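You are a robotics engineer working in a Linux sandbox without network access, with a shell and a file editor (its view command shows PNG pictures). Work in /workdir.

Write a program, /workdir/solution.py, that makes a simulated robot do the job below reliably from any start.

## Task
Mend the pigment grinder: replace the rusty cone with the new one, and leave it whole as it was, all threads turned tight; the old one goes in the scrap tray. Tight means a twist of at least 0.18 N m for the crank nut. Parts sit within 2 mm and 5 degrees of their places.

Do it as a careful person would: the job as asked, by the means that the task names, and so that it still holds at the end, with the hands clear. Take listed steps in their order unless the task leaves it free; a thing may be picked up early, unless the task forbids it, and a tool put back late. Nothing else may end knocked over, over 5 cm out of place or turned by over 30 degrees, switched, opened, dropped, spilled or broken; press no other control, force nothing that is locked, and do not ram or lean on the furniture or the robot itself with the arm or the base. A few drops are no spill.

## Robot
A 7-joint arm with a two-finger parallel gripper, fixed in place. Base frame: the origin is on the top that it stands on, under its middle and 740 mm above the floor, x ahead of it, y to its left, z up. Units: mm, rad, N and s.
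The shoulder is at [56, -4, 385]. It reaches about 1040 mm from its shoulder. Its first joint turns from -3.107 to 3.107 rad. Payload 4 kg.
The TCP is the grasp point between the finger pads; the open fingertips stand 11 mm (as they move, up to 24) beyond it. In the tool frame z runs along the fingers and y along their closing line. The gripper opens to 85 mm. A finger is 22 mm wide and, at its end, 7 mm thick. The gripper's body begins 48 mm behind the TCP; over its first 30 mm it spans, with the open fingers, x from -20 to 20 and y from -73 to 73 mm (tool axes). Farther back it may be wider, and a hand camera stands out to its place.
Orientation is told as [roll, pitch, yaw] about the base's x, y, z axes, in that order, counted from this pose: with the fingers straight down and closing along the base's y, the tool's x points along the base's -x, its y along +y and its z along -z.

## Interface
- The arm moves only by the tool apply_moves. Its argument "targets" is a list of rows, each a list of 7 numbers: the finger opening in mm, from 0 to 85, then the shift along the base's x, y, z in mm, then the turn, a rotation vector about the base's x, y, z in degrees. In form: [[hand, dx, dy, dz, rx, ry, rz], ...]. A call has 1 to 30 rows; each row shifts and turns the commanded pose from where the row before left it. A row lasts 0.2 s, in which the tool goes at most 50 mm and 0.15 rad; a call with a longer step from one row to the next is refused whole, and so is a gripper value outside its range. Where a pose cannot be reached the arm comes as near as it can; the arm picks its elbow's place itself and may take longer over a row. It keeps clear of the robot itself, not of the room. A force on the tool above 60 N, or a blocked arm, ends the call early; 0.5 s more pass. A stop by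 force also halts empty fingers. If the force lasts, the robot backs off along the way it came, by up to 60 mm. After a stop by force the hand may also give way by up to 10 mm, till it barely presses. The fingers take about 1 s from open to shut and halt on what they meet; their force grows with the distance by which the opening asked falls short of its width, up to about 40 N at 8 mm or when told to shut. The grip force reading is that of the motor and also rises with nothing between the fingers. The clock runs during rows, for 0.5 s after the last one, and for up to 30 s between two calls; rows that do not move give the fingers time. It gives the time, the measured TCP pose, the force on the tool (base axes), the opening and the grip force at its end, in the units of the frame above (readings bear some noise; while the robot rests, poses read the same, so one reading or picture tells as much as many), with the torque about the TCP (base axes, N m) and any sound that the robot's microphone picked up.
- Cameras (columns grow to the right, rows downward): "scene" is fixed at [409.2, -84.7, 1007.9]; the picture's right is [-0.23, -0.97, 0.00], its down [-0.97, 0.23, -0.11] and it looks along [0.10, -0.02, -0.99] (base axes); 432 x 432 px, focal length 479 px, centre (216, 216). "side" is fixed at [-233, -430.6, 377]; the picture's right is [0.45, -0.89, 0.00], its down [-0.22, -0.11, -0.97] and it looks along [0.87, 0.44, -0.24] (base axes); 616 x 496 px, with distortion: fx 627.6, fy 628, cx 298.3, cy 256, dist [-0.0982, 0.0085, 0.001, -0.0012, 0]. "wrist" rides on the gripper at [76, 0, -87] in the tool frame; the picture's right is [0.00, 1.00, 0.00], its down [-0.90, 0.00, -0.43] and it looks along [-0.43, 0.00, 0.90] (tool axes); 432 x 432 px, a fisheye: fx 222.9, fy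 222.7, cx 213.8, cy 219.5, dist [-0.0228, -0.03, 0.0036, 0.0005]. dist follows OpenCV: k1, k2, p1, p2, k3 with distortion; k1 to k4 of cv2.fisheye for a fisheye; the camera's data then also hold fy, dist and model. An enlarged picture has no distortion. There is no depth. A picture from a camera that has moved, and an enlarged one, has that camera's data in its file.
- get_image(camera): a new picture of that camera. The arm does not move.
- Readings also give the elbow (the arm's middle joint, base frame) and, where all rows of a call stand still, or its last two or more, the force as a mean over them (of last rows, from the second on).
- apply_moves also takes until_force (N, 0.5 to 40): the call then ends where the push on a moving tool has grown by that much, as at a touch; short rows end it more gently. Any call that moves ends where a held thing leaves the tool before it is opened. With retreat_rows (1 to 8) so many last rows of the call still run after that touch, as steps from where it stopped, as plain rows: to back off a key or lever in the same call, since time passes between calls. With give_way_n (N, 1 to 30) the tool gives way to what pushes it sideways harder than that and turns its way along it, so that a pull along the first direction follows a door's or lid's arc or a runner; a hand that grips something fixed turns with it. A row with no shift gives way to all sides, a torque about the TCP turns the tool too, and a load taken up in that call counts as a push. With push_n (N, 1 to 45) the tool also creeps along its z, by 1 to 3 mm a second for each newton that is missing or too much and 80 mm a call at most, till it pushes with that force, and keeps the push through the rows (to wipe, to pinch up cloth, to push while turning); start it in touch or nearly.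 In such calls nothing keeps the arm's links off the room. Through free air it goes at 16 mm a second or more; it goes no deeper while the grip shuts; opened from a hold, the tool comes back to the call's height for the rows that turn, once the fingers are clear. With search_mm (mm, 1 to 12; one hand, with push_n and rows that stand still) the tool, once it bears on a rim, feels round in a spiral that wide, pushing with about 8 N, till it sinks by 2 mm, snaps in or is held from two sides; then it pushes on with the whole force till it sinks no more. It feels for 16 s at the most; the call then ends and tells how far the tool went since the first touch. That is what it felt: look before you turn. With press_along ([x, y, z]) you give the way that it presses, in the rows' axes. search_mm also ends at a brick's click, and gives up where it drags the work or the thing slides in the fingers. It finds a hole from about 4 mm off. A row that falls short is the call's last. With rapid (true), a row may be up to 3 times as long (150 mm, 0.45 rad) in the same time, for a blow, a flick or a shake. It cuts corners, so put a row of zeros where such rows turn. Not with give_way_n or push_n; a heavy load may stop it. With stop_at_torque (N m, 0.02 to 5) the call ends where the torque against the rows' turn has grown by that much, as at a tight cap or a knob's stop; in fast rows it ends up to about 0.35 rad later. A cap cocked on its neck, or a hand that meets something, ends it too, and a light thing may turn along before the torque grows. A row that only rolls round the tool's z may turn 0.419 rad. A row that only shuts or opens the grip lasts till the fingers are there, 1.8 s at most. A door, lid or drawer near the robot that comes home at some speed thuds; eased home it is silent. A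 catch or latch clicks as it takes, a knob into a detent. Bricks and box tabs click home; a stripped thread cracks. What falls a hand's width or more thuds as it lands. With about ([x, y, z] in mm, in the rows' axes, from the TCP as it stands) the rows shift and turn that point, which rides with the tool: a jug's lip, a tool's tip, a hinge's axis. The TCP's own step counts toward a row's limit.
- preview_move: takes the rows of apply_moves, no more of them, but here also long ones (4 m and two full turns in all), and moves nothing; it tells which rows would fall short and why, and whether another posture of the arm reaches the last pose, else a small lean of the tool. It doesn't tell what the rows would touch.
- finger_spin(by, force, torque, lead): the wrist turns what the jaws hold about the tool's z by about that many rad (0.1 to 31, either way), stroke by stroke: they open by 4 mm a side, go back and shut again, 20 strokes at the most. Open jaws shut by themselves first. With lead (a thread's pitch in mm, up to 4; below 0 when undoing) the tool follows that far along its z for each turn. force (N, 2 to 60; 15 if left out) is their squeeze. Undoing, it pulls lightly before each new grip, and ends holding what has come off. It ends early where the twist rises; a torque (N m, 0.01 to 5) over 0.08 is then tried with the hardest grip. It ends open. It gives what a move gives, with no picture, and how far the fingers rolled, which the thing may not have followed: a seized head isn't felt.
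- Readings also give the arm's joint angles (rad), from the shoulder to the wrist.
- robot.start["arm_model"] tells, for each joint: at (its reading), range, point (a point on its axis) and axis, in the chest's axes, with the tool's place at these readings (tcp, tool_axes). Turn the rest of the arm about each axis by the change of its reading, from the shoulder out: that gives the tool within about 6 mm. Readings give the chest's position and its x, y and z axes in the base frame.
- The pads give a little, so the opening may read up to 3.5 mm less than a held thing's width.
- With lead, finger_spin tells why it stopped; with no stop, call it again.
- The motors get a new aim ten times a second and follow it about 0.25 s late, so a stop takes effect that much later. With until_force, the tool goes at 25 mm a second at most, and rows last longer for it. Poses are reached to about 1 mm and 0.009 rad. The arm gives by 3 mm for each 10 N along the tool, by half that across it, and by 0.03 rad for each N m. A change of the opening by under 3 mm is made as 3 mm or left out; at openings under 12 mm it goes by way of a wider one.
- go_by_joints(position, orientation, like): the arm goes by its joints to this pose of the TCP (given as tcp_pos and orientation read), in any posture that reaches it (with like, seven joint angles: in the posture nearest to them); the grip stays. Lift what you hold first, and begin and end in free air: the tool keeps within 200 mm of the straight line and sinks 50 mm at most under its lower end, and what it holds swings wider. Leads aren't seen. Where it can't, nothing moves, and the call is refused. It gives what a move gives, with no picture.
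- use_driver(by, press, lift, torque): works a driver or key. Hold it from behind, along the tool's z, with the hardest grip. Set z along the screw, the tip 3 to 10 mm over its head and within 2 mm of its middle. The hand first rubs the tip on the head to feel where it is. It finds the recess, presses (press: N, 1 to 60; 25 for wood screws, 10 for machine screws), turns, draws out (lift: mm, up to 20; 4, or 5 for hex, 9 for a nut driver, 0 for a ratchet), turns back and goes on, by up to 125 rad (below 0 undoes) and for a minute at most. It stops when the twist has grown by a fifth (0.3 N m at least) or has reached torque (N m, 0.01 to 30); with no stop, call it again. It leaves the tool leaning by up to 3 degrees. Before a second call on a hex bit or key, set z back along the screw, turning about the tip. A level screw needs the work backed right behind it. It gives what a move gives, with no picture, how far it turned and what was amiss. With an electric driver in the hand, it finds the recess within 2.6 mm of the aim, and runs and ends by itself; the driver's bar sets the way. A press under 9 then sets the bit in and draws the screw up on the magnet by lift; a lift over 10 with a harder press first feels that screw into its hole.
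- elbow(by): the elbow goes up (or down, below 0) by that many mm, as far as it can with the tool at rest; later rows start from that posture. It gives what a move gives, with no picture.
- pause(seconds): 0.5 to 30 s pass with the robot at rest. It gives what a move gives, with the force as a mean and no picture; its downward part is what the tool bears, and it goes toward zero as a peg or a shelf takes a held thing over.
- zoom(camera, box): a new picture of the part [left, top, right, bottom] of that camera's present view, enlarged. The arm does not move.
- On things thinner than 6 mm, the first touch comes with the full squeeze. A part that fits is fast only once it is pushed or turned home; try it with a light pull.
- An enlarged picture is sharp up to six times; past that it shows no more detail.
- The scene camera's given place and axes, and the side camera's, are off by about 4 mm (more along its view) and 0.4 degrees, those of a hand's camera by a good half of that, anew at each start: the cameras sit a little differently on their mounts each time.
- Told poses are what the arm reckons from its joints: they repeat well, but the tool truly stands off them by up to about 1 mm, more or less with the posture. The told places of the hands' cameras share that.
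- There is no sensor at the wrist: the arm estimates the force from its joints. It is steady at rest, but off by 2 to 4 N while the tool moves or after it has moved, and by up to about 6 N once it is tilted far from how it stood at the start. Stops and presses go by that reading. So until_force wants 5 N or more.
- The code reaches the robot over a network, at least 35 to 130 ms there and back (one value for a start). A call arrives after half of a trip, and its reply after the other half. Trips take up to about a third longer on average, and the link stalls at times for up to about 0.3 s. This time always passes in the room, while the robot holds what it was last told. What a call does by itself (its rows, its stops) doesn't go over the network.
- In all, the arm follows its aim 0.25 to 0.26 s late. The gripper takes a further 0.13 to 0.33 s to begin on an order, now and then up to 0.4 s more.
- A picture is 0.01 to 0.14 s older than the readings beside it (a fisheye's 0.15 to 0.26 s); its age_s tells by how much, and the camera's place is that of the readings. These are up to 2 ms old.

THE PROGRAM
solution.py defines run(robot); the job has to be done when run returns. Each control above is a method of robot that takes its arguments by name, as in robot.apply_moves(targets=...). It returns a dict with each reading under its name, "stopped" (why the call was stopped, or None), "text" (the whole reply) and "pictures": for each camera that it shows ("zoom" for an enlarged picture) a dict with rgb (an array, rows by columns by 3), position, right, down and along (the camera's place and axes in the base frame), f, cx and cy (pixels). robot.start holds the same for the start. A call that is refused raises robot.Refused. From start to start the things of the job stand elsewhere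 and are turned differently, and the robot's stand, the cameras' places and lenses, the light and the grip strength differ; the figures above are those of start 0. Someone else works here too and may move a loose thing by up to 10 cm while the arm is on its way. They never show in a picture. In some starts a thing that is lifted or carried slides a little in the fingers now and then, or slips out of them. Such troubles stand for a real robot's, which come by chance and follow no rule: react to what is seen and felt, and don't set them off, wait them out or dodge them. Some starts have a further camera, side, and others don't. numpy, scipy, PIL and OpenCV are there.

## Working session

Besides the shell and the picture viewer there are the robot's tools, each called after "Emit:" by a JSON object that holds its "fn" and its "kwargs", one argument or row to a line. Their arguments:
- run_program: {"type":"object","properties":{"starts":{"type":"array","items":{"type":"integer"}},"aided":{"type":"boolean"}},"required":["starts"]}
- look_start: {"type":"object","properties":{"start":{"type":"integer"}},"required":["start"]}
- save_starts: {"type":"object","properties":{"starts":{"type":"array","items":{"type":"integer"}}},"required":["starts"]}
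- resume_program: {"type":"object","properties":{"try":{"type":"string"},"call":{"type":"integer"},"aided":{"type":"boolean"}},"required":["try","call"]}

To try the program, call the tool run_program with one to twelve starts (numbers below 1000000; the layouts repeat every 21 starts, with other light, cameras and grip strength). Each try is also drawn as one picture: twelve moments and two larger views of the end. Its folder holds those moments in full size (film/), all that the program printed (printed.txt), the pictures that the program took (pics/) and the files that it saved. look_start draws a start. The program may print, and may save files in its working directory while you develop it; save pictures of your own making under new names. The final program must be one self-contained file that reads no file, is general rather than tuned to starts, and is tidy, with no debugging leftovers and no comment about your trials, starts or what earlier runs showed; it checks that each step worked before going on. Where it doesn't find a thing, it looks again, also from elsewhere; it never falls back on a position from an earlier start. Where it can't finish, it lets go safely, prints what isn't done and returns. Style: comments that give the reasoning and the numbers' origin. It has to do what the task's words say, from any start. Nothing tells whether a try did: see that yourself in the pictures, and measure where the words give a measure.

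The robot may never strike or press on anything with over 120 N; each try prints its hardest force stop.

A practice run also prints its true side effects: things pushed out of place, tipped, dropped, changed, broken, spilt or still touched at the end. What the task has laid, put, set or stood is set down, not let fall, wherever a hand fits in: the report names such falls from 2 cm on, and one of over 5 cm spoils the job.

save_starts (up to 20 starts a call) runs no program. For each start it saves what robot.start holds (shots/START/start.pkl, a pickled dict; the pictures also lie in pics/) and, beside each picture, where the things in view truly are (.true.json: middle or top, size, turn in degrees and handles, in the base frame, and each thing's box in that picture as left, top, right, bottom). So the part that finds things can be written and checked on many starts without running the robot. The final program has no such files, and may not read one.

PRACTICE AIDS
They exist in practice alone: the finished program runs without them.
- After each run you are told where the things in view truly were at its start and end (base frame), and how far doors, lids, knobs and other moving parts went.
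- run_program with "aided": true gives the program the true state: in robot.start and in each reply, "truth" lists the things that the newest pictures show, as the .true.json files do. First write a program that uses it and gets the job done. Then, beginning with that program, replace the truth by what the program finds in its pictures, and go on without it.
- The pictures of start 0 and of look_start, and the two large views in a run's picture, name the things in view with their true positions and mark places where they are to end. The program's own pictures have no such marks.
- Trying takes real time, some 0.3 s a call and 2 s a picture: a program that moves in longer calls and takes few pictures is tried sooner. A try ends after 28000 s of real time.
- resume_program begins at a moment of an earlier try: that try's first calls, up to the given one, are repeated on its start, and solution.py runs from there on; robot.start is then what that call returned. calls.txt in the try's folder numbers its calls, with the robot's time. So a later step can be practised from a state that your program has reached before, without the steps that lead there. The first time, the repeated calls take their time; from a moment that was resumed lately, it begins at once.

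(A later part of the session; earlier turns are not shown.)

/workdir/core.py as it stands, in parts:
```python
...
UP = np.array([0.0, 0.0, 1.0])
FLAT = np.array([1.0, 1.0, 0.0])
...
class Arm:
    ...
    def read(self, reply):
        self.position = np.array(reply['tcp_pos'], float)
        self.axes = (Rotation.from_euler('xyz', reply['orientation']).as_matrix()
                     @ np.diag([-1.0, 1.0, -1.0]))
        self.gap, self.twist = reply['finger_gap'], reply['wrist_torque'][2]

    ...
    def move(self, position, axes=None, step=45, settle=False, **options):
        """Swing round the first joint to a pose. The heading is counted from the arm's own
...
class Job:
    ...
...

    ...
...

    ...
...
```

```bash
        half = np.clip(self.lens['f'] * np.arctan(radius / length([x, y, z])), size / 12, size / 2.5)
        u, v = np.clip(middle + [self.lens['cx'], self.lens['cy']], half, size - half)
        box = [int(u - half), int(v - half), int(u + half), int(v + half)]
        return View(self.robot.zoom(camera='wrist', box=box)['pictures']['zoom'],
                    self.correction, self.wood)

    def hold(self, part):
        """Note where the part sits in the hand."""
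        self.held = part
        self.grasp = self.axes.T @ (part.foot - self.position), self.axes.T @ part.axes

    def carried(self):
        """The held part's foot and axes as the hand stands now."""
        return self.position + self.axes @ self.grasp[0], self.axes @ self.grasp[1]

    def carry(self, foot, axes=None, **options):
        """Move so that the held part's foot comes to this point."""
        axes = self.aim_axes if axes is None else axes
        return self.move(foot - axes @ self.grasp[0], axes, **options)


# --------------------------------------------------------------------------------------- job

SURVEY_HEIGHT = 340  # the TCP's; the leaflet, the tallest thing on the bench, is 265 high
TRAVEL_HEIGHT = 185  # the TCP's; the fingertips then pass 25 mm over the whole grinder
CARRY_HEIGHT = 150   # a held part's foot, 13 mm over the whole grinder
TOUCH = 7            # N; the force reading is off by up to 4 N in motion
PITCH = 1.25         # the spindle's M8 thread
STROKE = 4.0         # rad a grip, well within the last joint's range of 6.1
RISE = STROKE * PITCH / (2 * np.pi)
TIGHT = 0.25         # N m; the 0.18 asked for and a margin for the reading
TRIES = 5


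class Job:

    def __init__(self, robot):
        self.robot = robot
        self.arm = Arm(robot)
        self.parts = make_parts()
        self.rusty, self.new, self.hopper, self.cover, self.crank, self.nut = self.parts
        self.stack = [self.rusty, self.hopper, self.cover, self.crank, self.nut]  # on the spindle
        self.spindle = self.base_axes = self.crank_angle = self.tray = self.bench = None
        self.bad_spots = []

    def steps(self):
        steps = [('find the grinder, the tray and the new cone', self.survey)]
        for part in (self.nut, self.crank, self.cover, self.hopper):
            steps.append((f'take off the {part.name}', lambda part=part: self.park(part)))
        steps.append(('put the rusty cone into the scrap tray', self.scrap))
        for part in (self.new, self.hopper, self.cover, self.crank):
            steps.append((f'fit the {part.name}', lambda part=part: self.fit(part)))
        return steps + [('screw on the nut and tighten it', self.screw_on)]

    def attempt(self, step):
        """Every step starts from what it sees and holds, so it can simply be begun again."""
        for left in reversed(range(TRIES)):
            try:
                return step()
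            except Mishap as mishap:
                if not left:
                    raise Failure(mishap)

    # ----- getting about

    def rise(self, height=TRAVEL_HEIGHT):
        arm = self.arm
        if arm.held:
            height = max(height, arm.position[2] - arm.carried()[0][2] + CARRY_HEIGHT)
        if arm.aim[2] < height - 1:
            arm.move(arm.aim * FLAT + UP * height, step=25 if arm.held else 45)

    def travel(self, position, axes):
        """Go up, across and down, so that nothing on the bench is in the way."""
        self.rise()
        self.arm.move(position * FLAT + UP * max(position[2], min(self.arm.aim[2], 200)), axes,
                      settle=position[2] >= 200)
        if position[2] < 200:
            self.arm.move(position, settle=True)

    def look_down(self, point, radius, height=SURVEY_HEIGHT):
        """A picture from nearly straight over a point; the camera is 76 mm ahead of the TCP."""
        arm = self.arm
        heading = arm.azimuth(point)
        place = arm.pivot + way(heading) * np.clip(arm.radius(point) - 50, 260, 640)
        self.travel(place + UP * height, tool_axes(heading))
        return arm.look(point, radius)

    # ----- finding things

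    def survey(self):
        arm = self.arm
        self.rise(SURVEY_HEIGHT)
        self.find_grinder(self.grinder_guesses())
        self.calibrate()
        view = self.look_down(self.spindle + 60 * UP, 100, 260)
        self.sight_base(view, np.arange(0, np.pi / 2, 0.02))
        yaws = np.arange(0, 2 * np.pi, 0.02)
        foot = self.spindle + UP * self.crank.seat
        _, axes = refine([view], self.crank.lever, foot, best_yaw(view, self.crank.lever, foot, yaws), yaw=0.05)
        if view.match(self.crank.lever, foot, axes, 0.5)[0] < GOOD_MATCH:
            raise Mishap("the crank's arm can't be made out")
        self.crank_angle = yaw_of(axes) - yaw_of(self.base_axes)
        self.crank.axes = axes
        along = way(arm.azimuth(self.spindle))
        views = [self.look_down(arm.pivot + along * radius, 600) for radius in (660, 480, 300)]
        self.bench = Bench(views, self.spindle)
        trays = [blue_tray(view, self.spindle, 500) for view in views]
        self.tray = next((tray for tray in trays if tray is not None), None)
        if self.tray is None:
            self.find_tray()
        self.find(self.new)

    def grinder_guesses(self):
        """Where to look: what the scene camera shows, then all round the arm."""
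        arm = self.arm
        for _ in range(2):
            size = self.robot.start['pictures']['scene']['rgb'].shape
            picture = self.robot.zoom(camera='scene', box=[0, 0, size[1], size[0]])['pictures']['zoom']
            for place in red_bases(View(picture), arm.pivot, 800):
                if 200 < arm.radius(place) < 760:
                    yield place
            aside = way(np.clip(arm.azimuth(arm.aim) + 0.9, -2.5, 2.5))  # the arm may hide it
            self.travel(arm.pivot + aside * 300 + UP * SURVEY_HEIGHT, arm.aim_axes)
        for azimuth in np.arange(-1.6, 2.5, 0.8):
            yield arm.pivot + way(azimuth) * 480

    def find_grinder(self, guesses):
        for guess in guesses:
            self.arm.wood = None
            wide = self.look_down(guess, 400)
            self.arm.wood = wide.wood
            for place in red_bases(wide, guess, 330):
                self.spindle = place
                if self.sight_grinder(self.look_down(place + 70 * UP, 90, 280), 28):
                    return
        raise Failure('the grinder is nowhere to be seen')

    def stack_shape(self):
        """The rims on the spindle's axis that show from above as the stack now stands."""
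        shown = [part for part in self.stack[-1:] + [self.cover] if part in self.stack]
        shape = [shifted(part.round, UP * part.seat) for part in dict.fromkeys(shown)]
        if self.nut not in self.stack:
            shape.append(SPINDLE_TIP)
        if self.hopper not in self.stack:
            shape.append(RECESS)
        return np.vstack(shape)

    def sight_grinder(self, view, half=8):
        """Measure the spindle's place anew. Tells whether the grinder is about where it was."""
        shape = self.stack_shape()
        foot, _ = refine([view], shape, best_place(view, shape, self.spindle, UPRIGHT, half), UPRIGHT)
        if view.match(shape, foot, UPRIGHT, 0.4)[0] < GOOD_MATCH - 0.15:  # parts hide each other
            return False
        if self.nut not in self.stack:  # the parts have play on it; its own tip has none
            tip, _ = refine([view], SPINDLE_TIP, best_place(view, SPINDLE_TIP, foot, UPRIGHT, 0.8), UPRIGHT)
            if view.match(SPINDLE_TIP, tip, UPRIGHT)[0] > GOOD_MATCH:
                foot = tip
        self.spindle = foot
        for part in self.stack:
            part.foot, part.lost = foot + UP * part.seat, False
        return True

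    def sight_base(self, view, yaws):
        axes = best_yaw(view, BASE, self.spindle, yaws)
        self.base_axes = refine([view], BASE, self.spindle, axes, yaw=0.03)[1]

    def calibrate(self):
        """The camera sits some mm off its told place, and a bore forgives under 2 mm. Seen from
        several sides and heights, the nut has to stay in one place at its known height."""
        arm, shape = self.arm, self.stack_shape()
        heading, sightings = arm.azimuth(self.spindle), []
        spread = np.array([2, 2, 4, 0.004, 0.004, 0.004, 10, 10, 0.6])  # camera, then grinder

        def misses(unknown):
            values, rows = unknown * spread, [unknown]
            for view, seen in sightings:
                view.correct(values[:6])
                miss = view.local(top + values[6:]) - seen
                depth = miss @ seen / length(seen)
                # 0.4 mm across the line of sight, from the arm; along it, from the rims' size.
                rows.append((miss - depth * seen / length(seen)) / 0.4)
                rows.append([depth / (0.7 * (length(seen) / 150) ** 2)])
            return np.concatenate(rows)

        for back, height, swing in ((0, 250, 0), (70, 190, 0), (0, 175, 0), (0, 175, 2), (0, 175, -2)):
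            top = self.spindle + UP * (self.nut.seat + self.nut.top)
            place = self.spindle - way(heading) * back + UP * height
            arm.move(place, tool_axes(heading + swing), settle=True)
            view = arm.look(top - 20 * UP, 48)
            feet = [best_place(view, shape, self.spindle + UP * z, UPRIGHT, 8) for z in (-6, -3, 0, 3, 6)]
            foot = feet[view.match(shape, feet, UPRIGHT).argmax()]
            foot, _ = refine([view], shape, foot, UPRIGHT, lift=4)
            if view.match(shape, foot, UPRIGHT)[0] < GOOD_MATCH - 0.1:
                raise Mishap("the nut can't be made out")
            sightings.append((view, view.local(foot + UP * top[2])))
            values = least_squares(misses, np.zeros(9), loss='soft_l1').x * spread
            arm.correction, self.spindle = values[:6], (top + values[6:]) * FLAT
        for part in self.stack:
            part.foot = self.spindle + UP * part.seat

    def search_places(self, first):
        """Middles of pictures that cover the bench within reach, from this point outwards."""
        yield first
        cells = self.bench.cells[::5, ::5].reshape(-1, 3)
        cells = cells[(self.bench.inset(cells) > 15) & (self.arm.radius(cells) < 800)]
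        cells = cells[abs(cells - first).max(1) > 110]
        while len(cells):
            nearest = cells[length(cells - first).argmin()]
            place = cells[length(cells - nearest) < 150].mean(0)
            yield place
            cells = cells[(abs(cells - place).max(1) > 110) & (length(cells - nearest) > 30)]

    def find_tray(self):
        for place in self.search_places(self.spindle if self.tray is None else self.tray):
            self.tray = blue_tray(self.look_down(place, 260), place, 250)
            if self.tray is not None:
                return
        raise Failure('the scrap tray is nowhere to be seen')

    def find(self, part):
        """Look for a loose part where it was last, then all over the bench."""
        arm = self.arm
        first = arm.aim * FLAT if part.foot is None else part.foot * FLAT
        for height in (260, SURVEY_HEIGHT):
            for place in self.search_places(first):
                view = self.look_down(place, 150, height)
                for foot, axes in candidates(view, part, place + 3 * UP, 135)[:2]:
                    others = [p for p in self.parts if p is not part and not p.lost]
                    if self.bench.inset(foot) > -5 and all(length(p.foot - foot) > 20 for p in others):
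                        part.foot, part.axes = foot, axes
                        if self.measure(part):
                            part.lost = False
                            return
        raise Failure(f'the {part.name} is nowhere to be seen standing')

    def measure(self, part):
        """Height and tilt from two close pictures: a part may stand on the board, or its edge."""
        arm, views = self.arm, []
        axes = tool_axes(arm.azimuth(part.foot), arm.lean(part.foot))
        for side in (-35, 35):
            place = part.foot - axes[:, 2] * 130 + axes[:, 1] * side
            if length((place - self.spindle) * FLAT) < 170:
                place = place * FLAT + UP * TRAVEL_HEIGHT
            if views:
                arm.move(place, settle=True)
            else:
                self.travel(place, axes)
            views.append(arm.look(part.middle(), part.extent() + 8))
        sight = (views[0].origin - part.foot) / (views[0].origin - part.foot)[2]
        foot = best_place(views[0], part.shape, part.foot, part.axes, 10)
        feet = foot + np.arange(-12, 12, 0.5)[:, None] * sight  # all look alike in the first picture
        foot = feet[views[1].match(part.shape, feet, part.axes, 0.6).argmax()]
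        axes = part.axes
        for _ in range(2):
            foot, axes = refine(views, part.shape, foot, axes, 4, 0.15, 0.05 * (part.lever is not None))
        if length(tilt_of(axes[:, 2])) < 0.05:  # within the fit's own error of upright
            upright = turn(UP * yaw_of(axes))
            foot, axes = refine(views, part.shape, foot + (axes - upright) @ UP * part.top, upright, 4)
        part.foot, part.axes = foot, axes
        return all(view.match(part.shape, foot, axes)[0] > GOOD_MATCH
                   and has_colour(view, part, foot, axes) for view in views)

    def sight(self, part, half=8):
        """Measure anew a part that is in view. Tells whether it is about where it was."""
        view = self.arm.look(part.middle(), part.extent() + half / 2)
        foot, axes = best_place(view, part.round, part.foot, part.axes, half), part.axes
        if part.lever is None:
            foot, axes = refine([view], part.shape, foot, axes)
        else:
            axes = best_yaw(view, part.lever, foot, yaw_of(axes) + np.arange(-0.4, 0.4, 0.02))
            foot, axes = refine([view], part.shape, foot, axes, yaw=0.05)
        if view.match(part.shape, foot, axes, 0.3)[0] < GOOD_MATCH - 0.1:  # the fingers hide some
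            return False
        part.foot, part.axes = foot, axes
        return True

    def sight_held(self):
        """Measure how the part sits in the hand: it may have slid or turned on the way."""
        arm, part = self.arm, self.arm.held
        part.foot, part.axes = arm.carried()
        view = arm.look(part.middle(), part.extent() + 4)
        yaw = 0.05 * (part.lever is not None)
        foot = best_place(view, part.shape, part.foot, part.axes, 8)
        foot, axes = refine([view], part.shape, foot, part.axes, 0, 0.02, yaw)
        if length(foot - part.foot) > 1.2:
            foot, axes = refine([view], part.shape, foot, axes, 5, 0.1, yaw)
            foot, axes = refine([view], part.shape, foot, axes, 5, 0.1, yaw)
        if view.match(part.shape, foot, axes, 0.3)[0] > GOOD_MATCH - 0.15:
            part.foot, part.axes = foot, axes
            arm.hold(part)

    # ----- room for the hand

    def gap_to_things(self, points, ignore):
        """Level distance to the nearest thing known to stand on the bench."""
        discs = [(self.spindle, 72), (self.tray, 76)]
        for part in self.parts:
            if part is not ignore and part not in self.stack and not part.lost:
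                # The new cone has its board, 80 mm square, under or beside it.
                discs.append((part.foot, 70 if part is self.new else part.radius))
                if part.lever is not None:
                    discs += [(part.foot + part.axes[:, 0] * x, 12) for x in (KNOB / 2, KNOB)]
        return np.min([length((points - at) * FLAT) - radius for at, radius in discs], 0)

    def room(self, part, feet, heading):
        """The least gap that the open hand keeps to anything, round this part at these places."""
        ahead, side = way(heading), way(heading + np.pi / 2)
        tall = [(self.spindle, 34)]
        if self.crank in self.stack:
            tall.append((self.spindle + self.crank.axes[:, 0] * KNOB, 12))
        # Discs that cover the gripper's body and the camera; only tall things reach up to them.
        upper = [(feet + side * 50, 28), (feet - side * 50, 28), (feet + ahead * 75, 35)]
        gaps = [length((disc - at) * FLAT) - size - radius for disc, size in upper for at, radius in tall]
        gaps += [self.bench.inset(disc) + 55 - size for disc, size in upper]  # the leaflet leans back
        gaps += [self.gap_to_things(feet + side * sign * (part.opening / 2 + 4), part) - 12
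                 for sign in (-1, 1)]
        return np.min(gaps, 0)

    def free_spot(self, part):
        """The foot and heading at which to lay a part: roomy first, then near the grinder."""
        arm, bench = self.arm, self.bench
        feet = bench.cells[::2, ::2].reshape(-1, 3)
        feet = feet[(bench.clearance(feet) > part.radius) & (arm.radius(feet) > WRIST_REACH[0] + 15)
                    & (arm.radius(feet) < WRIST_REACH[1] - 15)]
        # The way there must not lead over the leaflet.
        between = self.spindle + np.linspace(0.3, 1, 8)[:, None, None] * (feet - self.spindle)
        feet = feet[bench.inset(between).min(0) > part.radius]
        heading = arm.azimuth(feet)
        ends = [feet] if part.lever is None else [feet + way(heading) * x for x in (0, KNOB / 2, KNOB)]
        gaps = [self.room(part, feet, heading)]
        for end in ends:
            gaps += [bench.clearance(end) - part.radius, self.gap_to_things(end, part) - part.radius]
        gaps = np.min(gaps + [length(feet - spot) - 40 for spot in self.bad_spots], 0)
        if not len(feet) or gaps.max() < 3:
            raise Failure(f'there is no room on the bench for the {part.name}')
        best = (np.minimum(gaps, 30) - 0.03 * length(feet - self.spindle)).argmax()
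        return feet[best], heading[best]

    def grasp_axes(self, part):
        """The tool's axes for taking a part: along its axis, and turned to where there is room."""
        arm = self.arm
        azimuth = arm.azimuth(part.foot)
        tilt = arm.lean(part.foot, tilt_of(part.axes[:, 2]))
        if part.lever is not None:  # the fingers go on either side of the crank's arm
            swings = wrap(yaw_of(part.axes) - azimuth + np.array([0, np.pi]))
        elif part in self.stack or length(tilt - tilt_of(part.axes[:, 2])) > 0.03:
            swings = np.zeros(1)  # flat pads allow a lean only about their closing line
        else:
            swings = np.arange(-2.5, 2.6, 0.25)
        gaps = 15 if part in self.stack else np.minimum(self.room(part, part.foot, azimuth + swings), 15)
        return tool_axes(azimuth + swings[(gaps - 2 * abs(swings)).argmax()], tilt)

    # ----- handling

    def pick(self, part):
        """Take a part, looking again at each stage of the way down: it may have been moved."""
        arm = self.arm
        if arm.held is part:
            return
        if part.lost:
            self.find(part)
        if part in self.stack:
            self.hover_over_grinder()
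        axes = self.grasp_axes(part)
        arm.opening = part.opening

        def grip_point():
            return part.foot + part.axes[:, 2] * part.pinch - axes[:, 2] * PAD_END

        clear = part.top - part.pinch + 5  # from here up the fingertips are over the part
        for stage, lift in enumerate((clear + 35, clear + 6, 0)):
            was = part.foot
            place = grip_point() - axes[:, 2] * lift
            if stage == 0:
                self.travel(place, axes)
                arrived = True
            else:
                arrived = arm.move(place, step=5, settle=True, until_force=12)
            seen = self.sight(part)
            if not seen or (stage and length(part.foot - was) > 3) or not arrived:
                part.lost = not seen and part not in self.stack
                arm.move(arm.aim - axes[:, 2] * 30)
                raise Mishap(f"the {part.name} isn't where it was")
        arm.fingers(part.width - 12)  # 8 mm short of the width gives the full squeeze
        if abs(arm.gap - part.width + 1) > 3:
            arm.fingers(part.opening)
            raise Mishap(f"the fingers didn't close on the {part.name}")
        self.take_up(part)

    def take_up(self, part):
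        """Measure the gripped part while its height is still known, and lift it clear."""
        arm = self.arm
        self.sight(part, 3)
        arm.hold(part)
        if part in self.stack:
            self.stack.remove(part)
            over = self.spindle * 0 + part.foot * FLAT + UP * (SPINDLE_TOP + 6)
            if not arm.carry(over, step=5, until_force=25):
                raise Mishap(f'the {part.name} sticks on the spindle')
        self.rise()

    def hover_over_grinder(self):
        arm = self.arm
        self.travel(self.spindle + UP * 200, tool_axes(arm.azimuth(self.spindle)))
        if not self.sight_grinder(arm.look(self.spindle + 100 * UP, 60)):
            self.find_grinder([self.spindle] + list(self.search_places(self.spindle)))
            raise Mishap('the grinder has been moved')

    def upright_axes(self, heading):
        """The tool's axes at about this heading with which the held part is upright."""
        axes = tool_axes(heading)
        return turn(-tilt_of(axes @ self.arm.grasp[1][:, 2])) @ axes

    def lower(self, foot):
        """Lower the held part till it bears, and tell how far above this place that is."""
        arm = self.arm
        for force in (TOUCH, TOUCH + 3):  # the first stop may be no more than a wrong reading
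            touched = not arm.carry(foot - 7 * UP, step=2.5, until_force=force)
            above = arm.carried()[0][2] - foot[2]
            if above < 1.5:
                break
        return above if touched else -np.inf

    def release(self):
        arm, part = self.arm, self.arm.held
        part.foot, part.axes = arm.carried()
        arm.held = None
        arm.fingers(part.opening)
        arm.move(arm.aim - arm.aim_axes[:, 2] * 50, settle=True)

    def set_down(self, foot, axes):
        """Set the held part down on a level surface and check that it stands there."""
        arm, part = self.arm, self.arm.held
        self.rise()
        arm.carry(foot * FLAT + UP * CARRY_HEIGHT, axes)
        arm.carry(foot + 30 * UP, settle=True)
        self.sight_held()
        arm.carry(foot + 10 * UP)
        if abs(self.lower(foot)) > 5:
            self.bad_spots.append(foot)
            raise Mishap(f"the {part.name} didn't come to bear where it should")
        self.release()
        part.foot, part.axes = part.foot * FLAT + UP * foot[2], turn(UP * yaw_of(part.axes))
        part.lost = not self.sight(part)

    def park(self, part):
        if part is self.nut and part in self.stack:
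            self.unscrew()
        self.pick(part)
        foot, heading = self.free_spot(part)
        if part.lever is not None:
            heading += wrap(2 * (yaw_of(self.arm.axes) - yaw_of(self.arm.carried()[1]))) / 2
        self.set_down(foot, self.upright_axes(heading))

    def scrap(self):
        arm = self.arm
        self.pick(self.rusty)
        tray = blue_tray(self.look_down(self.tray - way(arm.azimuth(self.tray)) * 10, 170, 230), self.tray, 160)
        if tray is None:
            self.find_tray()
        else:
            self.tray = tray
        floor = self.tray + 4 * UP
        self.set_down(floor, tool_axes(arm.azimuth(floor), arm.lean(floor)))
        if not self.rusty.lost:
            view = arm.look(self.rusty.middle(), 60)
            if within(view.colours(self.rusty.foot + rim(0, 27)[:, :3]), BLUE).mean() > 0.4:
                return
        raise Mishap("the rusty cone isn't in the tray")

    def bring_over_spindle(self, heading):
        """Hold the part upright 5 mm over the spindle, after a look at both from close by."""
        arm = self.arm
        self.rise()
        axes = self.upright_axes(heading)
        aside = way(heading) * -30 + way(heading + np.pi / 2) * 22  # else the part hides the tip
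        arm.carry(self.spindle + aside + UP * CARRY_HEIGHT, axes, settle=True)
        view = arm.look(self.spindle + 105 * UP, 50)
        if not self.sight_grinder(view):
            self.find_grinder([self.spindle] + list(self.search_places(self.spindle)))
            raise Mishap('the grinder has been moved')
        self.sight_held()
        if arm.held.lever is not None:
            heading += wrap(self.crank_yaw() - yaw_of(arm.carried()[1]))
        arm.carry(self.spindle + UP * CARRY_HEIGHT, self.upright_axes(heading))
        arm.carry(self.spindle + UP * (SPINDLE_TOP + 5), step=8, settle=True)

    def crank_yaw(self):
        return yaw_of(self.base_axes) + self.crank_angle

    def push_past(self, height):
        """Lower the held part to this height; if it bears on a rim, feel round for the way in."""
        arm = self.arm
        if not arm.carry(self.spindle + UP * height, step=2.5, until_force=TOUCH):
            if arm.carried()[0][2] > height + 1.5:
                arm.follow([(arm.aim, arm.aim_axes)] * 3, push_n=10, search_mm=4, press_along=[0, 0, -1])
        if arm.carried()[0][2] > height + 2:
            raise Mishap(f"the {arm.held.name} won't go on")

    def fit(self, part):
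        arm = self.arm
        if part is self.crank and arm.held is not part:
            view = self.look_down(self.spindle + 30 * UP, 100, 230)
            self.sight_grinder(view)
            self.sight_base(view, yaw_of(self.base_axes) + np.arange(-0.7, 0.7, 0.02))
        self.pick(part)
        heading = arm.azimuth(self.spindle)
        if part is self.crank:
            heading = self.crank_yaw() + yaw_of(arm.axes) - yaw_of(arm.carried()[1])
        self.bring_over_spindle(heading)
        if part is self.hopper:  # it clears the spindle and the cone, but its recess by 1.5 mm
            arm.carry(self.spindle + UP * (part.seat + 14), step=5, settle=True, until_force=10)
            self.push_past(part.seat + 2)
        else:
            self.push_past(SPINDLE_TOP - 7)
        foot = arm.carried()[0] * FLAT + UP * part.seat
        if arm.carried()[0][2] > part.seat + 8:
            arm.carry(foot + 6 * UP, step=5, until_force=12)
        if abs(self.lower(foot)) > 3:
            raise Mishap(f"the {part.name} doesn't reach its seat")
        self.release()
        self.stack.append(part)
        part.foot, part.axes = self.spindle + UP * part.seat, turn(UP * yaw_of(part.axes))
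        if not self.sight(part) or length((part.foot - self.spindle) * FLAT) > 2.5:
            raise Mishap(f"the {part.name} doesn't sit in its place")

    # ----- the thread

    def grip_nut(self, height, swing):
        """Close on the nut, with the wrist wound up for a whole stroke."""
        arm = self.arm
        arm.fingers(self.nut.width + 8)
        heading = arm.azimuth(self.spindle)
        wound = wrap(yaw_of(arm.aim_axes) - heading)
        arm.move(self.spindle + UP * height, tool_axes(heading + wound))
        if abs(swing - wound) > 0.01:
            arm.roll(swing - wound, self.spindle)
        arm.fingers(self.nut.width - 12)
        if abs(arm.gap - self.nut.width + 1) > 3:
            arm.fingers(self.nut.opening)
            raise Mishap("the fingers didn't close on the nut")

    def nut_is_loose(self):
        """Pull by 3 mm. A thread that holds bends the arm by that much with under 10 N."""
        arm = self.arm
        start, before = arm.aim, arm.position[2]
        arm.move(start + 3 * UP)
        loose = arm.position[2] - before > 1.6
        if not loose:
            arm.move(start)
        return loose

    def unscrew(self):
        arm, nut = self.arm, self.nut
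        arm.opening = nut.opening
        self.travel(self.spindle + UP * 175, tool_axes(arm.azimuth(self.spindle) - STROKE / 2))
        was = self.spindle
        if not self.sight_grinder(arm.look(self.spindle + 120 * UP, 50)):
            self.hover_over_grinder()
            raise Mishap('the grinder has been moved')
        if length(self.spindle - was) < 1.5:  # the place from five sides beats that from one
            self.spindle = was
        height = nut.seat + nut.pinch + PAD_END
        arm.move(self.spindle + UP * height, step=5, until_force=12)
        for stroke in range(16):  # the thread is 8 mm long, which takes ten
            risen = min(stroke * RISE, 8)
            self.grip_nut(height + risen, -STROKE / 2)
            arm.roll(STROKE, self.spindle, RISE)
            if stroke >= 6 and self.nut_is_loose():
                nut.foot = arm.position - UP * (nut.pinch + PAD_END)
                return self.take_up(nut)
        arm.fingers(nut.opening)
        raise Failure("the nut won't come off")

    def start_thread(self):
        arm, nut = self.arm, self.nut
        self.pick(nut)
        self.bring_over_spindle(arm.azimuth(self.spindle) + STROKE / 2)
        mouth = self.spindle + UP * (SPINDLE_TOP - 1.6)  # the chamfers let it sink this far
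        touched = not arm.carry(mouth - 4 * UP, step=1.5, until_force=6)
        if not touched or abs(arm.carried()[0][2] - mouth[2]) > 3:
            raise Mishap("the nut doesn't sit on the spindle's tip")
        arm.move(arm.aim - 1.5 * UP)  # 5 N to make the thread catch
        arm.roll(-STROKE, arm.carried()[0], -RISE)
        arm.move(arm.position + UP)
        if self.nut_is_loose():
            raise Mishap("the nut's thread didn't catch")
        arm.held = None
        self.stack.append(nut)

    def screw_on(self):
        arm, nut = self.arm, self.nut
        if nut not in self.stack:
            self.start_thread()
        lowest = nut.seat + nut.pinch + PAD_END
        height = lowest + 7
        for _ in range(20):
            self.grip_nut(height, STROKE / 2)
            before = yaw_of(arm.axes)
            if arm.roll(-STROKE, self.spindle, -RISE, step=0.25, stop_at_torque=0.3):
                height = max(lowest, height - RISE)
                if height > lowest:
                    continue
            else:  # the wrist springs back at a stop, so take up the strain again
                height = max(lowest, height - (before - yaw_of(arm.axes)) % (2 * np.pi) / STROKE * RISE)
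                arm.roll(-0.2, self.spindle, step=0.04)
            # The reading's zero depends on the posture, so it is taken anew with open fingers.
            twist = arm.mean_twist()
            arm.fingers(nut.width + 8)
            if twist - arm.mean_twist() >= TIGHT:
                break
        else:
            raise Failure("the nut doesn't get tight")
        arm.fingers(nut.opening)
        arm.move(self.spindle + UP * 175, settle=True)
        view = arm.look(self.spindle + 120 * UP, 50)
        self.sight_grinder(view)

    def clear_away(self):
        """Leave nothing in the hand, and the hand well clear of the work."""
        part = self.arm.held
        try:
            if part is not None:
                foot, heading = self.free_spot(part)
                self.set_down(foot, self.upright_axes(heading))
        except (Mishap, Failure):
            if self.arm.held:
                self.lower(self.arm.carried()[0] * FLAT)
                self.release()
        if self.arm.opening < 30:
            self.arm.fingers(50)
        self.rise(280)


def run(robot):
    job = Job(robot)
    steps = job.steps()
    try:
        while steps:
            job.attempt(steps[0][1])
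            steps.pop(0)
    except (Failure, robot.Refused) as reason:
        print(f'Stopped: {reason}. Not done: {"; ".join(name for name, _ in steps)}.')
    job.clear_away()
EOF
cat > tail.py <<'EOF'


# ======================================================================= DEV HARNESS
import pickle as _pk, sys as _sys, traceback as _tb, time as _time
_LOG=[]; _META=[]; _T={}; _S={'depth':0,'job':None,'clock':0,'last':{}}
_N={'rusty cone':'rusty cone','new cone':'new cone','hopper':'grinder hopper','cover':'hopper cover','crank':'grinder crank','nut':'crank nut'}
def _f(x):
    if isinstance(x,np.ndarray):
        if x.shape==(3,3): return 'R(%.1f,%.1f,y%.1f)'%(*np.degrees(tilt_of(x[:,2]*np.sign(x[2,2]))[:2]),np.degrees(yaw_of(x)))
        return '['+' '.join('%.1f'%v for v in x.ravel()[:9])+']'
    if isinstance(x,(list,tuple)): return '('+' '.join(_f(v) for v in x[:9])+')'
    if isinstance(x,Part): return x.name
    if isinstance(x,(float,np.floating)): return '%.2f'%x
    if isinstance(x,View): return 'v%d'%getattr(x,'n',-1)
    return str(x)[:160]
def _log(*a): _LOG.append('%5.0f '%_S['clock']+' '*_S['depth']+' '.join(_f(x) for x in a))
def _true(p):
    t=_T.get(_N[p.name])
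    if not t: return None
    c=np.array(t['centre']); c[2]=t['foot_top_z'][0] if t['tilt']<8 else c[2]-p.top/2
    if p.name=='crank': c-=29.3*way(np.radians(t['yaw']))
    return c
def _err(p):
    c=_true(p)
    if c is None or p.foot is None: return ''
    t=_T[_N[p.name]]; return 'err'+_f(p.foot-c)+' ttilt %s tyaw %s'%(t['tilt'],t['yaw'])
class _Robot:
    def __init__(s,r): s._r=r; s.start=r.start; s.Refused=r.Refused; s._n=0; s._note(r.start)
    def _note(s,rep):
        _S['clock']=rep.get('clock',_S['clock']) or _S['clock']
        for t in rep.get('truth',[]):
            o=_T.get(t['name']); _T[t['name']]=t; j=_S['job']; held=j and j.arm.held and _N[j.arm.held.name]
            if o and 'centre' in t and t['name']!=held and t['name'] in list(_N.values())+['pigment grinder','spares board','letter r block','scrap tray','grinder leaflet'] and length(np.subtract(o['centre'],t['centre']))>2.5 and not (t['name']=='crank nut' and length(np.subtract(o['centre'],t['centre']))<4):
                _log('!! MOVED',t['name'],o['centre'],o.get('yaw'),'->',t['centre'],t.get('yaw'),t.get('tilt'))
        extra=[l for l in rep['text'].split('\n') if l.strip() and not l.startswith(('clock','tcp_pos','orientation','force','mean force','wrist_t','finger_gap','grip_f','joint','elbow','chest')) and 'changed by as much' not in l]
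        return extra
    def __getattr__(s,name):
        def call(**k):
            rep=getattr(s._r,name)(**k); s._n+=1; extra=s._note(rep)
            if name=='zoom': _S['pic']=rep['pictures']['zoom']
            elif name=='pause': _log('.pause',rep['wrist_torque'][2],rep['force'])
            else:
                o={a:b for a,b in k.items() if a!='targets'}
                if o or extra or VERBOSE: _log('.c%d'%s._n,len(k.get('targets',[])),' '.join(f'{a[:7]}={b}' for a,b in o.items()),rep['tcp_pos'],'F',rep['force'],'tz',rep['wrist_torque'][2],'gap',rep['finger_gap'],' | '.join(e[:110] for e in extra))
            return rep
        return call
VERBOSE=False
def _wrap(cls,name,after=None,before=False):
    fn=getattr(cls,name)
    def w(self,*a,**k):
        if before: _log('>',name,*a); _S['depth']+=1
        try: r=fn(self,*a,**k)
        except (Mishap,Failure) as e:
            if not getattr(e,'told',0): e.told=1; _log('!! '+type(e).__name__,e)
            raise
        finally:
            if before: _S['depth']-=1
        if after: _log(name,*after(self,a,r))
        return r
    setattr(cls,name,w)
_look=Arm.look
def _look2(self,point,radius):
    v=_look(self,point,radius); v.n=len(_META); j=_S['job']; fr=_sys._getframe(1); tag=[]
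    while fr and len(tag)<2:
        if fr.f_code.co_name not in ('w','look_down','<listcomp>'): tag.append(fr.f_code.co_name)
        fr=fr.f_back
    pic=_S['pic']
    _META.append(dict(pic,rgb=cv2.imencode('.png',pic['rgb'])[1],tag='.'.join(tag),p=self.position,R=self.axes,gap=self.gap,truth=dict(_T),held=self.held and self.held.name,cal=self.correction,wood=v.wood,point=point,
        parts={p.name:(p.foot,p.axes) for p in j.parts},spindle=j.spindle,stack=[p.name for p in j.stack],clock=_S['clock']))
    _S['view']=v; return v
Arm.look=_look2
def _sc(p): return _S['view'],_S['view'].match(p.shape,p.foot,p.axes,0.3)[0]
def _gerr(j): return 'err'+_f((j.spindle-_T['pigment grinder']['centre'])*FLAT) if 'pigment grinder' in _T else ''
for _n in ('survey','park','scrap','fit','screw_on','unscrew','start_thread','find','find_tray','find_grinder','clear_away'): _wrap(Job,_n,before=True)
_wrap(Job,'sight',lambda j,a,r:(a[0],r,*_sc(a[0]),a[0].foot,a[0].axes,_err(a[0])))
_wrap(Job,'measure',lambda j,a,r:(a[0],r,*_sc(a[0]),a[0].foot,a[0].axes,_err(a[0])))
_wrap(Job,'sight_held',lambda j,a,r:(j.arm.held,*_sc(j.arm.held),'grasp',j.arm.grasp[0],j.arm.held.axes,_err(j.arm.held)))
_wrap(Job,'sight_grinder',lambda j,a,r:(r,a[0],a[0].match(j.stack_shape(),j.spindle,UPRIGHT,0.4)[0],a[0].match(SPINDLE_TIP,j.spindle,UPRIGHT)[0],j.spindle,_gerr(j)))
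_wrap(Job,'sight_base',lambda j,a,r:(j.base_axes,_T.get('pigment grinder',{}).get('yaw')))
_wrap(Job,'calibrate',lambda j,a,r:(j.arm.correction[:3],np.degrees(j.arm.correction[3:])*10,j.spindle,_gerr(j)))
_wrap(Job,'free_spot',lambda j,a,r:(a[0],r))
_wrap(Job,'lower',lambda j,a,r:(r,))
_wrap(Job,'nut_is_loose',lambda j,a,r:(r,j.arm.position,_T.get('crank nut',{}).get('foot_top_z')))
_wrap(Arm,'hold',lambda s,a,r:(a[0],s.grasp[0],'gap',s.gap))
_wrap(Arm,'mean_twist',lambda s,a,r:(r,[(_T.get(n,{}).get('foot_top_z',[0])[0],_T.get(n,{}).get('yaw')) for n in ('crank nut','grinder crank','pigment grinder')]))
_init=Job.__init__
def _init2(self,robot): _init(self,robot); _S['job']=self
Job.__init__=_init2
_run=run
def run(robot):
    t=_time.process_time()
    try: _run(_Robot(robot))
    except Exception: _LOG.append(_tb.format_exc()); print(_LOG[-1][-600:])
    finally:
        j=_S['job']; _log('END cpu',_time.process_time()-t,'tray',j.tray,'crank angle',np.degrees(j.crank_angle or 0),{n:(_T[n]['centre'],_T[n]['yaw'],_T[n]['tilt']) for n in ('pigment grinder','grinder crank') if n in _T})
        open('log.txt','w').write('\n'.join(_LOG)+'\n'); _pk.dump(_META,open('views.pkl','wb'))
        print('mishaps:',[l.split('!!')[1][:60] for l in _LOG if '!!' in l][:6])
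EOF
cat > mk.sh <<'EOF'
#!/bin/bash
# dev build: core + harness (+ extra lines from $1)
cat core.py tail.py > solution.py; [ -n "$1" ] && echo -e "$1" >> solution.py; python -c "import solution" 
EOF
chmod +x mk.sh; ./mk.sh
cat > t1.py <<'EOF'
from core import *; import pickle,json,time
for i in range(20):
    s=pickle.load(open(f'shots/{i}/start.pkl','rb')); v=View(s['pictures']['scene'])
    T={t['name']:t for t in json.load(open(f'shots/{i}/pics/000_scene.true.json'))['things']}
    t=time.time(); r=red_bases(v,np.array([60.,0,0]),800)
    print(i,v.wood.round(2),[np.round((x-T['pigment grinder']['centre'])[:2]).tolist() for x in r],round(time.time()-t,2))
EOF
python t1.py
```

```text
0 [0.28 0.43 4.91] [[9.0, 8.0], [189.0, 156.0], [-151.0, 216.0]] 0.14
1 [0.23 0.35 5.01] [[-3.0, 2.0], [125.0, 226.0], [125.0, 222.0]] 0.1
2 [0.25 0.4  4.67] [[4.0, 2.0], [-224.0, 122.0]] 0.1
3 [0.25 0.38 4.82] [[2.0, -4.0], [158.0, 184.0], [-178.0, 272.0]] 0.13
4 [0.26 0.39 5.  ] [[-3.0, -4.0], [101.0, 188.0]] 0.11
5 [0.25 0.37 4.97] [[0.0, 2.0], [212.0, 206.0], [212.0, 202.0]] 0.1
6 [0.27 0.4  4.77] [[-7.0, 6.0]] 0.1
7 [0.21 0.36 4.9 ] [[5.0, 0.0], [53.0, 168.0], [49.0, 168.0]] 0.11
8 [0.24 0.37 4.78] [[-2.0, 0.0], [-154.0, 96.0]] 0.1
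9 [0.26 0.39 4.98] [[7.0, -7.0], [-65.0, 173.0], [-381.0, -15.0]] 0.1
10 [0.22 0.37 4.85] [[0.0, -4.0], [-20.0, 204.0]] 0.1
11 [0.26 0.4  5.23] [[2.0, 2.0], [30.0, 254.0]] 0.12
12 [0.25 0.41 4.85] [[0.0, 7.0], [-212.0, 123.0]] 0.1
13 [0.32 0.4  4.8 ] [[-4.0, -5.0], [-224.0, 123.0]] 0.11
14 [0.26 0.38 4.85] [[3.0, -8.0], [163.0, 200.0]] 0.13
15 [0.27 0.41 4.75] [[0.0, 1.0], [132.0, 221.0], [-248.0, 305.0]] 0.11
16 [0.3  0.42 4.88] [[18.0, -4.0], [-142.0, 88.0]] 0.1
17 [0.26 0.43 4.84] [[-4.0, -1.0], [12.0, 187.0]] 0.11
18 [0.26 0.42 4.96] [[-2.0, 5.0], [118.0, 209.0]] 0.1
19 [0.25 0.39 4.79] [[-9.0, 0.0], [-225.0, 108.0]] 0.12
```

```bash
cd /workdir && python - <<'EOF'
s=open('core.py').read()
s=s.replace("""        self.arm.move(position * FLAT + UP * max(position[2], min(self.arm.aim[2], 200)), axes,
                      settle=position[2] >= 200)
        if position[2] < 200:
            self.arm.move(position, settle=True)
""","""        self.rise(position[2])
        down = self.arm.aim[2] > position[2] + 1
        self.arm.move(position * FLAT + UP * self.arm.aim[2], axes, settle=not down)
        if down:
            self.arm.move(position, settle=True)
""")
s=s.replace("""        self.rise()
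        self.rise(position[2])""","""        self.rise(max(position[2], TRAVEL_HEIGHT))""")
s=s.replace("self.look_down(place + 70 * UP, 90, 280), 28)","self.look_down(place + 70 * UP, 90), 28)")
s=s.replace("""        for height in (260, SURVEY_HEIGHT):
            for place in self.search_places(first):
                view = self.look_down(place, 150, height)""","""        for height in (SURVEY_HEIGHT, SURVEY_HEIGHT + 40):
            for place in self.search_places(first):
                view = self.look_down(place, 150, height)""")
s=s.replace("over = self.spindle * 0 + part.foot","over = part.foot")
open('core.py','w').write(s)
EOF
./mk.sh
```

```text
(no output)
```

Emit:
{"fn": "run_program", "kwargs": {
  "starts": [0,3,6,8],
  "aided": true
}}

```text
start 0: the program ran to its end; ended at 180 s after 99 calls; force stops 0; side effects: none; picture: runs/010_start0/film.png
truly, at the start (base frame, mm): pigment grinder middle [435.0, -20.0, 65.0], turned -11.0 degrees; new cone middle [213.0, -12.0, 25.0], turned -17.0 degrees; grinder hopper middle [435.0, -20.0, 68.0], turned -11.0 degrees; hopper cover middle [435.0, -20.0, 95.0], turned -11.0 degrees; grinder crank middle [464.0, -25.0, 121.0], turned -11.0 degrees; crank nut middle [435.0, -20.0, 128.0], turned -11.0 degrees; scrap top [736.0, -11.0, 4.0], turned 7.0 degrees; letter r block middle [200.0, -132.0, 12.0], turned -14.0 degrees
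truly, at the end (base frame, mm): pigment grinder middle [435.0, -20.0, 65.0], turned -11.0 degrees; new cone middle [213.0, -12.0, 25.0], turned -17.0 degrees; grinder hopper middle [435.0, -20.0, 68.0], turned -11.0 degrees; hopper cover middle [435.0, -20.0, 95.0], turned -11.0 degrees; grinder crank middle [465.0, -25.0, 120.0], turned -11.0 degrees; crank nut middle [553.0, -27.0, 9.0], turned 16.0 degrees; scrap top [736.0, -11.0, 4.0], turned 7.0 degrees; grinder leaflet middle [450.0, 181.0, 133.0], turned -1.0 degrees; scrap tray middle [736.0, -11.0, 13.0], turned 7.0 degrees; spares board middle [213.0, -12.0, 9.0], turned -17.0 degrees; letter r block middle [200.0, -132.0, 12.0], turned -14.0 degrees
^^^^^^^
  File "solution.py", line 537, in carry
    return self.move(foot - axes @ self.grasp[0], axes, **options)
           ~~~~~~~~~^^^^^^^^^^^^^^^^^^^^^^^^^^^^^^^^^^^^^^^^^^^^^^
  File "solution.py", line 490, in move
    return self.follow(poses + poses[-1:] * (2 * settle), **options)
           ~~~~~~~~~~~^^^^^^^^^^^^^^^^^^^^^^^^^^^^^^^^^^^^^^^^^^^^^^
  File "solution.py", line 467, in follow
    part, self.held, self.held.lost = self.held, None, True
                     ^^^^^^^^^^^^^^
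AttributeError: 'NoneType' object has no attribute 'lost' and no __dict__ for setting new attributes

mishaps: [' MOVED crank nut (436.00 -20.00 137.00) 124.00 -> (437.00 -2']

start 3: the program ran to its end; ended at 782 s after 567 calls; force stops 0; side effects: none; picture: runs/010_start3/film.png
truly, at the start (base frame, mm): pigment grinder middle [466.0, -44.0, 65.0], turned 47.0 degrees; new cone middle [296.0, -29.0, 22.0], turned 173.0 degrees; grinder hopper middle [466.0, -44.0, 68.0], turned 47.0 degrees; hopper cover middle [466.0, -44.0, 95.0], turned 47.0 degrees; grinder crank middle [486.0, -23.0, 121.0], turned 47.0 degrees; crank nut middle [466.0, -44.0, 128.0], turned 47.0 degrees; scrap top [707.0, -1.0, 4.0], turned -4.0 degrees; etching paper middle [310.0, 420.0, 110.0], its own corners [[405.0, 345.0, 110.0], [405.0, 495.0, 110.0], [215.0, 495.0, 110.0], [215.0, 345.0, 110.0]], 100% lying open; grinder leaflet middle [466.0, 179.0, 133.0], turned 0.0 degrees; etching paper middle [310.0, 610.0, 110.0], its own corners [[405.0, 535.0, 110.0], [405.0, 685.0, 110.0], [215.0, 685.0, 110.0], [215.0, 535.0, 110.0]], 100% lying open
truly, at the end (base frame, mm): pigment grinder middle [466.0, -44.0, 65.0], turned 48.0 degrees; new cone middle [466.0, -44.0, 63.0], turned 174.0 degrees; grinder hopper middle [466.0, -45.0, 68.0], turned 48.0 degrees; hopper cover middle [466.0, -44.0, 95.0], turned 48.0 degrees; grinder crank middle [486.0, -23.0, 121.0], turned 47.0 degrees; crank nut middle [466.0, -44.0, 128.0], turned 145.0 degrees; rusty cone middle [708.0, -2.0, 21.0], turned 53.0 degrees; scrap top [707.0, -1.0, 4.0], turned -4.0 degrees; grinder leaflet middle [466.0, 179.0, 133.0], turned 0.0 degrees; spares board middle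 [240.0, 8.0, 9.0], turned 4.0 degrees; scrap tray middle [707.0, -1.0, 13.0], turned -4.0 degrees; letter r block middle [200.0, -132.0, 12.0], turned -14.0 degrees
Stopped: the nut doesn't get tight. Not done: screw on the nut and tighten it.
mishaps: [" Failure the nut doesn't get tight"]

start 6: the program ran to its end; ended at 755 s after 555 calls; force stops 0; side effects: none; picture: runs/010_start6/film.png
truly, at the start (base frame, mm): pigment grinder middle [307.0, 250.0, 65.0], turned 4.0 degrees; new cone middle [189.0, 158.0, 23.0], turned -55.0 degrees; grinder hopper middle [307.0, 250.0, 68.0], turned 4.0 degrees; hopper cover middle [307.0, 250.0, 95.0], turned 4.0 degrees; grinder crank middle [336.0, 252.0, 121.0], turned 4.0 degrees; crank nut middle [307.0, 250.0, 128.0], turned 4.0 degrees; scrap top [428.0, 419.0, 4.0], turned 48.0 degrees; grinder leaflet middle [167.0, 427.0, 133.0], turned 44.0 degrees; etching paper middle [-113.0, 481.0, 110.0], its own corners [[7.0, 495.0, 110.0], [-99.0, 601.0, 110.0], [-233.0, 467.0, 110.0], [-127.0, 361.0, 110.0]], 100% lying open; etching paper middle [-247.0, 615.0, 110.0], its own corners [[-127.0, 629.0, 110.0], [-233.0, 735.0, 110.0], [-368.0, 601.0, 110.0], [-262.0, 495.0, 110.0]], 100% lying open
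truly, at the end (base frame, mm): pigment grinder middle [307.0, 249.0, 65.0], turned 4.0 degrees; new cone middle [307.0, 249.0, 63.0], turned -66.0 degrees; grinder hopper middle [306.0, 249.0, 68.0], turned 4.0 degrees; hopper cover middle [306.0, 249.0, 95.0], turned 5.0 degrees; grinder crank middle [336.0, 251.0, 121.0], turned 2.0 degrees; crank nut middle [307.0, 249.0, 128.0], turned 104.0 degrees; rusty cone middle [428.0, 420.0, 21.0], turned 7.0 degrees; scrap top [428.0, 419.0, 4.0], turned 48.0 degrees; grinder leaflet middle [167.0, 427.0, 133.0], turned 44.0 degrees; spares board middle [128.0, 154.0, 9.0], turned 59.0 degrees; scrap tray middle [428.0, 419.0, 13.0], turned 48.0 degrees; letter r block middle [199.0, 13.0, 12.0], turned 31.0 degrees
Stopped: the nut doesn't get tight. Not done: screw on the nut and tighten it.
mishaps: [' MOVED crank nut (307.00 249.00 136.00) 135.00 -> (311.00 24', " Failure the nut doesn't get tight"]

start 8: the program ran to its end; ended at 746 s after 556 calls; force stops 0; side effects: none; picture: runs/010_start8/film.png
truly, at the start (base frame, mm): pigment grinder middle [182.0, 524.0, 65.0], turned 91.0 degrees; new cone middle [158.0, 236.0, 25.0], turned 81.0 degrees; grinder hopper middle [182.0, 524.0, 68.0], turned 91.0 degrees; hopper cover middle [182.0, 524.0, 95.0], turned 91.0 degrees; grinder crank middle [181.0, 553.0, 121.0], turned 91.0 degrees; crank nut middle [182.0, 524.0, 128.0], turned 91.0 degrees; scrap top [154.0, 719.0, 4.0], turned 94.0 degrees; etching paper middle [-270.0, 310.0, 110.0], its own corners [[-195.0, 405.0, 110.0], [-345.0, 405.0, 110.0], [-345.0, 215.0, 110.0], [-195.0, 215.0, 110.0]], 100% lying open; grinder leaflet middle [-32.0, 460.0, 133.0], turned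 90.0 degrees; etching paper middle [-460.0, 310.0, 110.0], its own corners [[-385.0, 405.0, 110.0], [-535.0, 405.0, 110.0], [-535.0, 215.0, 110.0], [-385.0, 215.0, 110.0]], 100% lying open
truly, at the end (base frame, mm): pigment grinder middle [182.0, 523.0, 65.0], turned 91.0 degrees; new cone middle [182.0, 524.0, 63.0], turned 100.0 degrees; grinder hopper middle [182.0, 523.0, 68.0], turned 91.0 degrees; hopper cover middle [182.0, 523.0, 95.0], turned 99.0 degrees; grinder crank middle [182.0, 553.0, 121.0], turned 90.0 degrees; crank nut middle [182.0, 523.0, 128.0], turned -174.0 degrees; rusty cone middle [155.0, 717.0, 21.0], turned 104.0 degrees; scrap top [154.0, 719.0, 4.0], turned 94.0 degrees; grinder leaflet middle [-32.0, 460.0, 133.0], turned 90.0 degrees; scrap tray middle [154.0, 719.0, 13.0], turned 94.0 degrees; spares board middle [158.0, 236.0, 9.0], turned 81.0 degrees; letter r block middle [282.0, 200.0, 12.0], turned 76.0 degrees
Stopped: the nut doesn't get tight. Not done: screw on the nut and tighten it.
mishaps: [' MOVED crank nut (181.00 523.00 136.00) -136.00 -> (181.00 5', " Failure the nut doesn't get tight"]
```

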